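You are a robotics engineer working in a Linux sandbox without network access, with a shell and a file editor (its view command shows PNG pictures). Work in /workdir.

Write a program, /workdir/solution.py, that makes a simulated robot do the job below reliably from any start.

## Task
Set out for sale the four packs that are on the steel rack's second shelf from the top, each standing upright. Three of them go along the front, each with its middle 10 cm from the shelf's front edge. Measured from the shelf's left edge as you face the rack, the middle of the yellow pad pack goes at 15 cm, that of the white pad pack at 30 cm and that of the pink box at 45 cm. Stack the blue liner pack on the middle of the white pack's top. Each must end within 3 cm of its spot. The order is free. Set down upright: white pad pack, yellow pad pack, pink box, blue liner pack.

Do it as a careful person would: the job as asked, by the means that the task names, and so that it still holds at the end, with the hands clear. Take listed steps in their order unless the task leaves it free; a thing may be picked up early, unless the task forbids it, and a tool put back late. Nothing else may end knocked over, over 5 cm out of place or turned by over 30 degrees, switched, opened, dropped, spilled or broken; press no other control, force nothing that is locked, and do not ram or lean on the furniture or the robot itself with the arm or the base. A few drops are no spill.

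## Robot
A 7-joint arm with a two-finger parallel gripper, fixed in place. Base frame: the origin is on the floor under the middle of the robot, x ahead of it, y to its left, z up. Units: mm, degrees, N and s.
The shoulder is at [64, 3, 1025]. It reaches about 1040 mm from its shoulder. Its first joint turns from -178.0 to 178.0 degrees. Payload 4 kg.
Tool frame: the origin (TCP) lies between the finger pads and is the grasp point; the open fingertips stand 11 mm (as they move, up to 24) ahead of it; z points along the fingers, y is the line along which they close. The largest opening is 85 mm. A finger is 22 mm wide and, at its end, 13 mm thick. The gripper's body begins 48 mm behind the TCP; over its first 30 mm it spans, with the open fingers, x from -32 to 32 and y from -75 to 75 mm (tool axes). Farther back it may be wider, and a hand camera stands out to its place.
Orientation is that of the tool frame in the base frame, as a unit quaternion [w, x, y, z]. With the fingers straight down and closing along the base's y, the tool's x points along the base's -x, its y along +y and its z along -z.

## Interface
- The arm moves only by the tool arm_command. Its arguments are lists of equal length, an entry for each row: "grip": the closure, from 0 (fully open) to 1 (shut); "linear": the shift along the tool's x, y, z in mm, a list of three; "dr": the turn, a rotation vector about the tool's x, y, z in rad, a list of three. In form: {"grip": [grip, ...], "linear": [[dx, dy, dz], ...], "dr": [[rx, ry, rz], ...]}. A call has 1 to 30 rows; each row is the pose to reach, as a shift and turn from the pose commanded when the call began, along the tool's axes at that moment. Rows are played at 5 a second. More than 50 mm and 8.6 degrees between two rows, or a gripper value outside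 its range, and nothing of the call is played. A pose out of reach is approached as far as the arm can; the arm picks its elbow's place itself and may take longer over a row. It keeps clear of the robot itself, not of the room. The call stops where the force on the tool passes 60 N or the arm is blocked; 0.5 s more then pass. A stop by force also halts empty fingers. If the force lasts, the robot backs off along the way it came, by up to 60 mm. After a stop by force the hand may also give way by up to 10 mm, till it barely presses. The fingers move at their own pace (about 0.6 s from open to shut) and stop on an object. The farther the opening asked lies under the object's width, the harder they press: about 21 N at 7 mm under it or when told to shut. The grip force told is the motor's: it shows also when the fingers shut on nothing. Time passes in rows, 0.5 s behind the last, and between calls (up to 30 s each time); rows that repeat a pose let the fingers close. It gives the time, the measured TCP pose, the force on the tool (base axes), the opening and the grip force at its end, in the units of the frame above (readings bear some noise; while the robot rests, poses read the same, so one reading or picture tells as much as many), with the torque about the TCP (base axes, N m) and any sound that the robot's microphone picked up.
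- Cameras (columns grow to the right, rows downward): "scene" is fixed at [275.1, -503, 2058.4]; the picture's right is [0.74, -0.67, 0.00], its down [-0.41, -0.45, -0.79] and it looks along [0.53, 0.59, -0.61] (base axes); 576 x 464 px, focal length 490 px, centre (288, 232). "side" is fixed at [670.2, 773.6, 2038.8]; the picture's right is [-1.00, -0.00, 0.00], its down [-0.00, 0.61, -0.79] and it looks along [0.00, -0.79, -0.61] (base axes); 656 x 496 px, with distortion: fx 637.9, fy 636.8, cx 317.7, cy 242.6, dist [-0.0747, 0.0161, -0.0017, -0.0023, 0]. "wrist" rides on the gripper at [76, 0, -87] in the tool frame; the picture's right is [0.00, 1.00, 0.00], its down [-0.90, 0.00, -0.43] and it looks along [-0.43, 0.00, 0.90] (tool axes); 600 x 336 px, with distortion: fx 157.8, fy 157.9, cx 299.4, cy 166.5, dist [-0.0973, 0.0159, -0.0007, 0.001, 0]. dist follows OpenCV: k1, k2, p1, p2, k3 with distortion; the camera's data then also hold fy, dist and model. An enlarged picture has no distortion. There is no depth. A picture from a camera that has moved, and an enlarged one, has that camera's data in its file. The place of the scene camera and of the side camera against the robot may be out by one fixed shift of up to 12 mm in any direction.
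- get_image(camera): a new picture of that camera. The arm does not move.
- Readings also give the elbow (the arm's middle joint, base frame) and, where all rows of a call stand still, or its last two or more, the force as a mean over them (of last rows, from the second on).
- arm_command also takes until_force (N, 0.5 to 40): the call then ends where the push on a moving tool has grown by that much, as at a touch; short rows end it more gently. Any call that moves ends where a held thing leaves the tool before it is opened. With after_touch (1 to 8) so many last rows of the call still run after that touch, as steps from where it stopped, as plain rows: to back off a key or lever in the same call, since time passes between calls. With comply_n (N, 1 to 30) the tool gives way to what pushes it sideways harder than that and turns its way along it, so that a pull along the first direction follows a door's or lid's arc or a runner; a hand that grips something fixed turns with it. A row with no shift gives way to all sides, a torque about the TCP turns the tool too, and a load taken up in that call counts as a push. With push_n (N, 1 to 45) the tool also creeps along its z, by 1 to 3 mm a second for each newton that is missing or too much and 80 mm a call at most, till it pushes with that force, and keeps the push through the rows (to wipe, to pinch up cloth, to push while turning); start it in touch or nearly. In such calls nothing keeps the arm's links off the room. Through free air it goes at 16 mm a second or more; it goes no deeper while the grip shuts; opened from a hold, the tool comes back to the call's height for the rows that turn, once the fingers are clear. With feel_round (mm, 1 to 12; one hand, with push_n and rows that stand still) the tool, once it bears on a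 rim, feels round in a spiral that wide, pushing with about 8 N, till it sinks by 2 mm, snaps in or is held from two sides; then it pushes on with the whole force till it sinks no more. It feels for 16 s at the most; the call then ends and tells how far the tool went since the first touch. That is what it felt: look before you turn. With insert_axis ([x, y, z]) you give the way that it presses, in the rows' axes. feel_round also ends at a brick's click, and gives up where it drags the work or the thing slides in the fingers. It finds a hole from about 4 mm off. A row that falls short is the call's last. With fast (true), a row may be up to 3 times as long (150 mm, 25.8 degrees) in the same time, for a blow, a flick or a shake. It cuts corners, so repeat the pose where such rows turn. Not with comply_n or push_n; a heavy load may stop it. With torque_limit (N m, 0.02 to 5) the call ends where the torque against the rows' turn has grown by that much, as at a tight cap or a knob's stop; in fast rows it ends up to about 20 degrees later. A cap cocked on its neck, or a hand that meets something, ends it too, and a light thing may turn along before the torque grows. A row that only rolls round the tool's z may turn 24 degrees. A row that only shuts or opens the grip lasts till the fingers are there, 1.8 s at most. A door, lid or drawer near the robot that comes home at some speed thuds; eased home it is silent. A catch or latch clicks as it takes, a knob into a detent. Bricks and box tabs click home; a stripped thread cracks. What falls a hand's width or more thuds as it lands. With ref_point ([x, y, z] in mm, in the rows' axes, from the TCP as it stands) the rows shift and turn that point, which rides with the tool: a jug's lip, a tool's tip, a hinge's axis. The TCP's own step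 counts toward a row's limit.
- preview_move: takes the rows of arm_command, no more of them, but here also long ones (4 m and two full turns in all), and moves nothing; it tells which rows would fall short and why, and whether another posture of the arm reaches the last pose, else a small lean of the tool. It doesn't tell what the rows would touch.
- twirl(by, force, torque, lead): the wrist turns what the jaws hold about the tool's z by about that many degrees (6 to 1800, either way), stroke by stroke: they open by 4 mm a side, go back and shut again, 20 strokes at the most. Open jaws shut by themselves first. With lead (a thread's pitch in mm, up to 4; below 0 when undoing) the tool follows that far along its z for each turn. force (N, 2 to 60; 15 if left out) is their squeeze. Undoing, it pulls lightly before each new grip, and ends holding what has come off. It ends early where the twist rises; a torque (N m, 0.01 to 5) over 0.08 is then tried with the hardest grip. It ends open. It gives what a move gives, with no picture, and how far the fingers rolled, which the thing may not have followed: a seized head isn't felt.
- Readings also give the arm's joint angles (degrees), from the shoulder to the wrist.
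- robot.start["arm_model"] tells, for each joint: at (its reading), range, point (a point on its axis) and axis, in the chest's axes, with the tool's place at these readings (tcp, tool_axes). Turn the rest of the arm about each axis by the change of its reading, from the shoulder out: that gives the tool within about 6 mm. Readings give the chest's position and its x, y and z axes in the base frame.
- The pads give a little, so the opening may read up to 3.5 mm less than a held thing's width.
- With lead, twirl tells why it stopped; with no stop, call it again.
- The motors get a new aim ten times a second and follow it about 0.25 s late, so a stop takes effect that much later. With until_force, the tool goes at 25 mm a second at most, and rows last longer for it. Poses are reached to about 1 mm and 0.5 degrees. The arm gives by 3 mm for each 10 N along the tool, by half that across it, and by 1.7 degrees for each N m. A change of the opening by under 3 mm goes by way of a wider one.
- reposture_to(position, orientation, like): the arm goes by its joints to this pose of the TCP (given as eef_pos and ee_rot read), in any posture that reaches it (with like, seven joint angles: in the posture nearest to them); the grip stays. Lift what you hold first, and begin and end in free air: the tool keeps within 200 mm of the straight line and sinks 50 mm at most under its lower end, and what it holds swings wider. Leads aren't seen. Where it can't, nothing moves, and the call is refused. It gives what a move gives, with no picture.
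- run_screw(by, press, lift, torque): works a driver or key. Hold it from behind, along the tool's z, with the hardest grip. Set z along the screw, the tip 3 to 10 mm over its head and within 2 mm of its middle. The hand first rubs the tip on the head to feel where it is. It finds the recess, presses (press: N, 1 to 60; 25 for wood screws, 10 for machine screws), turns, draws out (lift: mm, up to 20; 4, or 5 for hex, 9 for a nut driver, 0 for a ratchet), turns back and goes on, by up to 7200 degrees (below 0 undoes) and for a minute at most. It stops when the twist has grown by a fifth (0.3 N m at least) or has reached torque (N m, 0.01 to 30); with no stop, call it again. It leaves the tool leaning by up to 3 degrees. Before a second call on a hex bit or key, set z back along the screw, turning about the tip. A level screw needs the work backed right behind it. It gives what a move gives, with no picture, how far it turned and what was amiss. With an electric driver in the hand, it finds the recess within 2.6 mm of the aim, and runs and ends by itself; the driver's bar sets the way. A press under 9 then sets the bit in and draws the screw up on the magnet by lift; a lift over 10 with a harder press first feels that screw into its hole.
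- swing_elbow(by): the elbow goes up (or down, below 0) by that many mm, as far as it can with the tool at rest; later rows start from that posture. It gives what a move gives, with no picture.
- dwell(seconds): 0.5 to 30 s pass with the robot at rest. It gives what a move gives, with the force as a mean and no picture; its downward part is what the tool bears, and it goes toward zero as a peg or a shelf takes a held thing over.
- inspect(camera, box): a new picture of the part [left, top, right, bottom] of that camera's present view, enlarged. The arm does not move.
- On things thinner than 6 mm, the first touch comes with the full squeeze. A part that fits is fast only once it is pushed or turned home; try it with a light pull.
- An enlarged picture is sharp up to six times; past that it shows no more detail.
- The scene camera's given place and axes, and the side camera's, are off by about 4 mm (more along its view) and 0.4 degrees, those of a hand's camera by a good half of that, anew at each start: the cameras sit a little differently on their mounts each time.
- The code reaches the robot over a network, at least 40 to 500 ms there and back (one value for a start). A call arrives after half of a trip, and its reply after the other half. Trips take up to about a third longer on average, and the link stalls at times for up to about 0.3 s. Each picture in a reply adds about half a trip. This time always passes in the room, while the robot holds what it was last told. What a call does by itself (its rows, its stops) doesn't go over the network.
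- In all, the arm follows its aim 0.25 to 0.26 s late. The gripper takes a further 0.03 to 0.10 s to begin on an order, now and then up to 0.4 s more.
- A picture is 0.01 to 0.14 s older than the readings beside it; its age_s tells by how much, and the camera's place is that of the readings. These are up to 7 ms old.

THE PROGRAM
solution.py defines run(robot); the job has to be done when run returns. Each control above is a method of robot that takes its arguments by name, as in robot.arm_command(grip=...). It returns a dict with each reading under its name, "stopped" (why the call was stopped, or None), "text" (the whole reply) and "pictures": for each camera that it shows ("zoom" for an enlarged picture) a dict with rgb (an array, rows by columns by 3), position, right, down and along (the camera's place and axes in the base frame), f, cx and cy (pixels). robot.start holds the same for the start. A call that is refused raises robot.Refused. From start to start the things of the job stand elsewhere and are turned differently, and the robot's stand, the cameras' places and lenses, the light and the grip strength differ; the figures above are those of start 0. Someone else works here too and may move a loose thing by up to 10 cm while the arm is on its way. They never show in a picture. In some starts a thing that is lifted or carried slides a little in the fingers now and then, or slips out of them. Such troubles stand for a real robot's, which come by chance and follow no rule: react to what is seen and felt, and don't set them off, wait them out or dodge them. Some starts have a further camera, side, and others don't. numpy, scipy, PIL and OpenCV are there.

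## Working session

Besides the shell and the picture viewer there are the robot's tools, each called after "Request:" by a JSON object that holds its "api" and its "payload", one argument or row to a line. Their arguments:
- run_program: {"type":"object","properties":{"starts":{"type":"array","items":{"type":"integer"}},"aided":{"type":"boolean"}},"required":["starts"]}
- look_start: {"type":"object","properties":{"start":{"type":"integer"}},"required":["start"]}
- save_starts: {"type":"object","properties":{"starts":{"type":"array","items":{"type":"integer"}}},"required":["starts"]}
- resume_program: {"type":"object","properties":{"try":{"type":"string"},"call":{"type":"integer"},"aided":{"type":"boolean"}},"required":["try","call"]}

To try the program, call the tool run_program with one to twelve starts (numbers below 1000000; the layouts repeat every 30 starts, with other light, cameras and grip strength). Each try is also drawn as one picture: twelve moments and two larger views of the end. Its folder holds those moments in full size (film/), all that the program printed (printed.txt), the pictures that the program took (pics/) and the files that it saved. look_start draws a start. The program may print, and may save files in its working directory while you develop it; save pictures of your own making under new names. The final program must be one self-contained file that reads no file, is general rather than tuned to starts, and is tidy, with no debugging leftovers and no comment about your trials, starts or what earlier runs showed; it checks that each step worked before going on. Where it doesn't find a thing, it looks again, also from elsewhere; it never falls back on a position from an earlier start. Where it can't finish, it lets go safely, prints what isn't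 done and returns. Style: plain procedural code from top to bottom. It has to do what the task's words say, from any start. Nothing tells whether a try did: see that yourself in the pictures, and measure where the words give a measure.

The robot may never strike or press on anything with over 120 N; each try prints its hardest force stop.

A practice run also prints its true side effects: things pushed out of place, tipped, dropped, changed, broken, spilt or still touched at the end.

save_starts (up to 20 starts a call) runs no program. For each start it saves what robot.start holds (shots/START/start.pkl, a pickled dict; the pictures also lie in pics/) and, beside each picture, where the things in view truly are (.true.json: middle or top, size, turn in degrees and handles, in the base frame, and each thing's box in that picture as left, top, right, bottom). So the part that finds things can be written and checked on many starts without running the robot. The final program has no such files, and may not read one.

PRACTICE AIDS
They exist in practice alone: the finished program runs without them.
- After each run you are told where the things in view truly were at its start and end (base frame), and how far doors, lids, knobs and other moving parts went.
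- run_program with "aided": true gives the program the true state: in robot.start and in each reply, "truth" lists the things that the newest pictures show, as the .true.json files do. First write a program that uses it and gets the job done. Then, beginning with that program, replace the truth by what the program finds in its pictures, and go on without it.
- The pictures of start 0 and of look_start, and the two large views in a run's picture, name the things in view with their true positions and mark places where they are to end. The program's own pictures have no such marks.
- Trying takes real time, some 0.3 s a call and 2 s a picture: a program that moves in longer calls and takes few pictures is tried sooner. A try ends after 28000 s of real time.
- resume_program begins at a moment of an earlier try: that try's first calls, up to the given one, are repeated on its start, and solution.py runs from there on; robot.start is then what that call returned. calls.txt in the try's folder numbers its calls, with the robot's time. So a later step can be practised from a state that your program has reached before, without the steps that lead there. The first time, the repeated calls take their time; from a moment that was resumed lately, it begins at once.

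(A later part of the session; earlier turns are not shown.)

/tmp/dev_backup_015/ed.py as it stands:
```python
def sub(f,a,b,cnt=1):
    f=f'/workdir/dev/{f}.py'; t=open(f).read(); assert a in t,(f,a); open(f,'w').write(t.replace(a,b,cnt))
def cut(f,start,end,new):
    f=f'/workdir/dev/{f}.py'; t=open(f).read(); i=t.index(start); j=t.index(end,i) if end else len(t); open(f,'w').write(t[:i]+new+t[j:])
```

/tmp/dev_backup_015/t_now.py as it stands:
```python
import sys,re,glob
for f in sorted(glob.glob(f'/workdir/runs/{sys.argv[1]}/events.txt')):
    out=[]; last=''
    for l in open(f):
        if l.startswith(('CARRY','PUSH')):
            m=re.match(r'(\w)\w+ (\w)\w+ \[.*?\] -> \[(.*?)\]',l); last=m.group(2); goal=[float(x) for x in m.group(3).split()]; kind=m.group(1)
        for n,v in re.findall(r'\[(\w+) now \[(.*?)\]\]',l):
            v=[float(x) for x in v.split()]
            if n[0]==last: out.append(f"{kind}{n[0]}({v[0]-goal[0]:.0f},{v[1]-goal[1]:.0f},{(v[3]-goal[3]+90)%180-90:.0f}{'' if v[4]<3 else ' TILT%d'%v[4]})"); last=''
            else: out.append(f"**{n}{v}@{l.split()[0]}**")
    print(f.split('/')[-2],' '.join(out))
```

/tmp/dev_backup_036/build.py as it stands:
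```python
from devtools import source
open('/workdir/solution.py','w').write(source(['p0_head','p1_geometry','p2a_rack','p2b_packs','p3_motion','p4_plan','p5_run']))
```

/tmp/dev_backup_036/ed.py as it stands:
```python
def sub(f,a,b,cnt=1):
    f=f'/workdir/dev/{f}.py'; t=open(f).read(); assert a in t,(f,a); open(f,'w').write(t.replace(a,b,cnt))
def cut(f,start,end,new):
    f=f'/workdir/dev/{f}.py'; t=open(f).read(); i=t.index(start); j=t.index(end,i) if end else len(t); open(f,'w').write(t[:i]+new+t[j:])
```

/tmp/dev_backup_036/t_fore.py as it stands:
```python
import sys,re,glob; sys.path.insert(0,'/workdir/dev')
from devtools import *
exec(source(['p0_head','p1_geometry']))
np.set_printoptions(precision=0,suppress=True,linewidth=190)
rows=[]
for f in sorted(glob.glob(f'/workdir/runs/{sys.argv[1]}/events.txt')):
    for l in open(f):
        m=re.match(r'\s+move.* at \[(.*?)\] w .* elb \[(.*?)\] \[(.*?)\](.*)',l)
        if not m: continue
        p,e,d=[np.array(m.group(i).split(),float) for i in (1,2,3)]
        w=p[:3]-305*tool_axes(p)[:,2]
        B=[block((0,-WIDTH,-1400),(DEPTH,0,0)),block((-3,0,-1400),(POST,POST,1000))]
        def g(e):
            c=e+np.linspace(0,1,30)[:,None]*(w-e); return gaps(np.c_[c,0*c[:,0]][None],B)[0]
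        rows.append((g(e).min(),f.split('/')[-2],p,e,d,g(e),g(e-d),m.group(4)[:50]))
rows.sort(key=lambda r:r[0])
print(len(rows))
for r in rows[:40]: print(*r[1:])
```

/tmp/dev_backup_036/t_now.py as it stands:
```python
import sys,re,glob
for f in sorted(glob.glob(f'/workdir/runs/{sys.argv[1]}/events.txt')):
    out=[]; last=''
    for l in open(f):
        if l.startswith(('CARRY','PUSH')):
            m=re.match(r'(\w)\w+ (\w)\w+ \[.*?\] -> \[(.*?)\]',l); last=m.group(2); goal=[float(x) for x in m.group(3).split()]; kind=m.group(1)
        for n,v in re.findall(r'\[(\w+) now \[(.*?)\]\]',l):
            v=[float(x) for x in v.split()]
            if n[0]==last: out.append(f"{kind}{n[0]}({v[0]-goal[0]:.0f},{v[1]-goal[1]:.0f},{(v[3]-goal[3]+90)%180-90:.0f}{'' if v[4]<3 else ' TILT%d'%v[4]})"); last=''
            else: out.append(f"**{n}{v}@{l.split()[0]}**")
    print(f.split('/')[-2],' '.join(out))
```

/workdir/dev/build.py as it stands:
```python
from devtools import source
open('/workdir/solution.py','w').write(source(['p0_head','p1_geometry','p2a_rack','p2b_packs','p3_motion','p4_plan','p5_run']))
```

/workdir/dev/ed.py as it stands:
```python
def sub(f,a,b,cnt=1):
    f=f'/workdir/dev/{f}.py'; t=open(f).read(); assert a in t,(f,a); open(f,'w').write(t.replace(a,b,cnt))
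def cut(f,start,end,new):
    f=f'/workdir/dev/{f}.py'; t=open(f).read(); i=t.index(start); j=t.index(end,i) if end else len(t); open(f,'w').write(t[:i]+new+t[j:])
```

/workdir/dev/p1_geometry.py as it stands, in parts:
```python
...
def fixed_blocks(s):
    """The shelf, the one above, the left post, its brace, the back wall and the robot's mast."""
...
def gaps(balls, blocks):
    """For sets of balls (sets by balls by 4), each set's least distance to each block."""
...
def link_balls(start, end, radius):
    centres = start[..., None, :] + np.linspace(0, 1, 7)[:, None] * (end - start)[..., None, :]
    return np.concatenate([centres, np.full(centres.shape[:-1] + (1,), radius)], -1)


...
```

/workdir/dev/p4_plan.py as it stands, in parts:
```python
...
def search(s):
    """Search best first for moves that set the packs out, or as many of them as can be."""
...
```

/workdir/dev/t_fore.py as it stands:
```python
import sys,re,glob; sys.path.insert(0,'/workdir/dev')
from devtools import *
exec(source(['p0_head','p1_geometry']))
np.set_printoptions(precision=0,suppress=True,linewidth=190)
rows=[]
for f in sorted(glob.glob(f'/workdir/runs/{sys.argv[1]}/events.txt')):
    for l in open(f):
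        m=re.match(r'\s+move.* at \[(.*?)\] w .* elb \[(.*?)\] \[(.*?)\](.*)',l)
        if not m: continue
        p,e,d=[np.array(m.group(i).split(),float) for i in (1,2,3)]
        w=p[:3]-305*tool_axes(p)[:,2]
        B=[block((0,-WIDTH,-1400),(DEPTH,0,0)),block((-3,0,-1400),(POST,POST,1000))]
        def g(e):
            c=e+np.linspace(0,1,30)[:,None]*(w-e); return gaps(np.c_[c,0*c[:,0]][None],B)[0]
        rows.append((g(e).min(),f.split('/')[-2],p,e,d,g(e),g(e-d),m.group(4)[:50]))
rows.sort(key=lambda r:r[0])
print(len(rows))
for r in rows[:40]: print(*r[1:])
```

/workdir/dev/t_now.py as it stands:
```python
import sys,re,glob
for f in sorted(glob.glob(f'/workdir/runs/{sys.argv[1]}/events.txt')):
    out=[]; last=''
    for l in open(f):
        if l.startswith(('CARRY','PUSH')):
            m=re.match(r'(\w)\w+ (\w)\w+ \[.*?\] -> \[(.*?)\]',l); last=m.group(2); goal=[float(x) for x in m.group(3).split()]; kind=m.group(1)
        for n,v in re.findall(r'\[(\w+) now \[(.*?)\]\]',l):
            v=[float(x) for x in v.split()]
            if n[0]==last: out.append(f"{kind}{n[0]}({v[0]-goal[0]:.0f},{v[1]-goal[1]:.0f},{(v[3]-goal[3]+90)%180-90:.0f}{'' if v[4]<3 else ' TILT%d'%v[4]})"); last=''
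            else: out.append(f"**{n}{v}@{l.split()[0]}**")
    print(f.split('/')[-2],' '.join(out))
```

Request:
{"api": "run_program", "payload": {
  "starts": [22,23,26,27,50,52],
  "aided": true
}}

```text
start 22: the program ran to its end; ended at 324 s after 117 calls; force stops 0; side effects: none; picture: runs/037_start22/film.png
truly, at the start (base frame, mm): white pad pack middle [570.0, 97.0, 1424.0], turned 0.0 degrees; third shelf's left panel top [658.0, -155.0, 1377.0], turned -90.0 degrees; yellow pad pack middle [474.0, -247.0, 1431.0], turned 0.0 degrees; pink tampon box middle [519.0, -395.0, 1427.0], turned 157.0 degrees; blue liner pack middle [646.0, -330.0, 1418.0], turned 104.0 degrees
truly, at the end (base frame, mm): white pad pack middle [501.0, -94.0, 1424.0]; third shelf's left panel top [658.0, -155.0, 1377.0], turned -90.0 degrees; yellow pad pack middle [502.0, 54.0, 1430.0]; pink tampon box middle [504.0, -246.0, 1427.0]; blue liner pack middle [507.0, -99.0, 1508.0]
carry w [ 290. -300.    0.]; carry y [ 100. -150.    0.]; carry b [ 100. -480.    0.]; carry w [ 100. -300.    0.]; carry b [ 100. -300.    0.]; carry p [ 100. -450.    0.]; All four packs are set out.

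start 23: the program ran to its end; ended at 608 s after 211 calls; force stops 0; side effects: none; picture: runs/037_start23/film.png
truly, at the start (base frame, mm): white pad pack middle [580.0, 76.0, 1424.0], turned 45.0 degrees; third shelf's left panel top [787.0, 73.0, 1377.0], turned -45.0 degrees; yellow pad pack middle [721.0, -122.0, 1431.0], turned 45.0 degrees; pink tampon box middle [849.0, -225.0, 1427.0], turned -134.0 degrees; blue liner pack middle [894.0, -33.0, 1418.0], turned 153.0 degrees; black night pad pack middle [719.0, 123.0, 933.0], turned -29.0 degrees; bagged cloth pack middle [721.0, 144.0, 912.0], turned -16.0 degrees
truly, at the end (base frame, mm): white pad pack middle [642.0, 0.0, 1424.0]; third shelf's left panel top [787.0, 73.0, 1377.0], turned -45.0 degrees; yellow pad pack middle [530.0, 105.0, 1430.0]; pink tampon box middle [748.0, -105.0, 1427.0]; blue liner pack middle [641.0, 0.0, 1510.0]
carry w [ 290. -300.    0.]; push y [ 115. -439.  -26.]; push p [ 130. -603.  -31.]; carry y [ 100. -150.    0.]; carry y [ 290. -120.    0.]; push b [ 270. -543.  -41.]; carry b [ 100. -240.  -25.]; carry b [ 100. -120.    0.]; carry p [ 100. -450.  -20.]; carry w [ 100. -300.    0.]; carry b [ 100. -300.    0.]; carry y [ 100. -150.    0.]; All four packs are set out.

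start 26: the program ran to its end; ended at 419 s after 150 calls; force stops 0; side effects: none; picture: runs/037_start26/film.png
truly, at the start (base frame, mm): white pad pack middle [715.0, 183.0, 1424.0], turned 0.0 degrees; third shelf's left panel top [858.0, -55.0, 1377.0], turned -90.0 degrees; yellow pad pack middle [688.0, -156.0, 1431.0], turned 0.0 degrees; pink tampon box middle [726.0, -270.0, 1427.0], turned 79.0 degrees; blue liner pack middle [835.0, -220.0, 1418.0], turned -74.0 degrees
truly, at the end (base frame, mm): white pad pack middle [703.0, 1.0, 1423.0]; third shelf's left panel top [858.0, -55.0, 1377.0], turned -90.0 degrees; yellow pad pack middle [704.0, 154.0, 1430.0]; pink tampon box middle [704.0, -150.0, 1427.0]; blue liner pack middle [702.0, -1.0, 1508.0]
carry y [ 290. -240.    0.]; push p [ 124. -644.  135.]; push b [ 254. -575.  -32.]; carry w [ 100. -360.    0.]; carry y [ 100. -150.    0.]; carry w [ 100. -300.    0.]; carry b [ 100. -300.    0.]; carry p [ 100. -450.    0.]; All four packs are set out.

start 27: the program ran to its end; ended at 352 s after 147 calls; force stops 0; side effects: none; picture: runs/037_start27/film.png
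truly, at the start (base frame, mm): white pad pack middle [668.0, 117.0, 1424.0], turned 0.0 degrees; third shelf's left panel top [758.0, -55.0, 1377.0], turned -90.0 degrees; yellow pad pack middle [575.0, -168.0, 1431.0], turned 0.0 degrees; pink tampon box middle [603.0, -322.0, 1427.0], turned -71.0 degrees; blue liner pack middle [732.0, -216.0, 1418.0], turned -145.0 degrees; upper tea carton flap middle [621.0, -233.0, 929.0], turned to 41.9 degrees (shut 0.0, open 140.0); black night pad pack middle [745.0, 29.0, 933.0], turned -74.0 degrees; barley tea drink box middle [691.0, -179.0, 882.0], turned -90.0 degrees; black night pad pack middle [764.0, -62.0, 938.0], turned -81.0 degrees; lower tea carton flap middle [621.0, -233.0, 821.0], turned to 86.0 degrees (shut 0.0, open 86.0)
truly, at the end (base frame, mm): white pad pack middle [605.0, -2.0, 1424.0]; third shelf's left panel top [758.0, -55.0, 1377.0], turned -90.0 degrees; yellow pad pack middle [600.0, 154.0, 1430.0]; pink tampon box middle [601.0, -151.0, 1427.0]; blue liner pack middle [604.0, 0.0, 1510.0]
truly, parts that move: upper tea carton flap turns from 0 (shut) to 140 (open) degrees: 41.9 at the start, 41.9 to 41.9 on the way, 41.9 at the end; lower tea carton flap turns from 0 (shut) to 86 (open) degrees: 86 at the start, 86 to 86 on the way, 86 at the end
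carry w [ 290. -300.    0.]; push p [ 126. -694.  -72.]; carry p [ 100. -720.    0.]; carry y [ 100. -150.    0.]; carry w [ 100. -300.    0.]; carry b [ 100. -300.    0.]; carry p [ 100. -450.    0.]; All four packs are set out.

start 50: the program ran to its end; ended at 264 s after 113 calls; force stops 0; side effects: none; picture: runs/037_start50/film.png
truly, at the start (base frame, mm): white pad pack middle [739.0, -278.0, 1424.0], turned -45.0 degrees; third shelf's left panel top [639.0, -505.0, 1377.0], turned -135.0 degrees; yellow pad pack middle [471.0, -457.0, 1431.0], turned -45.0 degrees; pink tampon box middle [315.0, -575.0, 1427.0], turned -114.0 degrees; blue liner pack middle [530.0, -629.0, 1418.0], turned -65.0 degrees
truly, at the end (base frame, mm): white pad pack middle [573.0, -355.0, 1423.0]; third shelf's left panel top [639.0, -505.0, 1377.0], turned -135.0 degrees; yellow pad pack middle [675.0, -247.0, 1430.0]; pink tampon box middle [463.0, -462.0, 1427.0]; blue liner pack middle [568.0, -355.0, 1510.0]
truly, parts that move: upper tea carton flap turns from 0 (shut) to 140 (open) degrees: 41.9 at the start, 41.9 to 41.9 on the way, 41.9 at the end
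carry w [ 290. -300.    0.]; carry y [ 100. -150.    0.]; carry w [ 100. -300.    0.]; carry b [ 100. -300.    0.]; carry p [ 100. -450.    0.]; All four packs are set out.

start 52: the program ran to its end; ended at 319 s after 115 calls; force stops 0; side effects: none; picture: runs/037_start52/film.png
truly, at the start (base frame, mm): white pad pack middle [570.0, 97.0, 1424.0], turned 0.0 degrees; third shelf's left panel top [658.0, -155.0, 1377.0], turned -90.0 degrees; yellow pad pack middle [474.0, -247.0, 1431.0], turned 0.0 degrees; pink tampon box middle [519.0, -395.0, 1427.0], turned 157.0 degrees; blue liner pack middle [646.0, -330.0, 1418.0], turned 104.0 degrees
truly, at the end (base frame, mm): white pad pack middle [503.0, -98.0, 1423.0]; third shelf's left panel top [658.0, -155.0, 1377.0], turned -90.0 degrees; yellow pad pack middle [503.0, 53.0, 1430.0]; pink tampon box middle [504.0, -251.0, 1427.0]; blue liner pack middle [505.0, -102.0, 1508.0]
carry w [ 290. -300.    0.]; carry y [ 100. -150.    0.]; carry b [ 100. -420.    0.]; carry w [ 100. -300.    0.]; carry b [ 100. -300.    0.]; carry p [ 100. -450.    0.]; All four packs are set out.
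```

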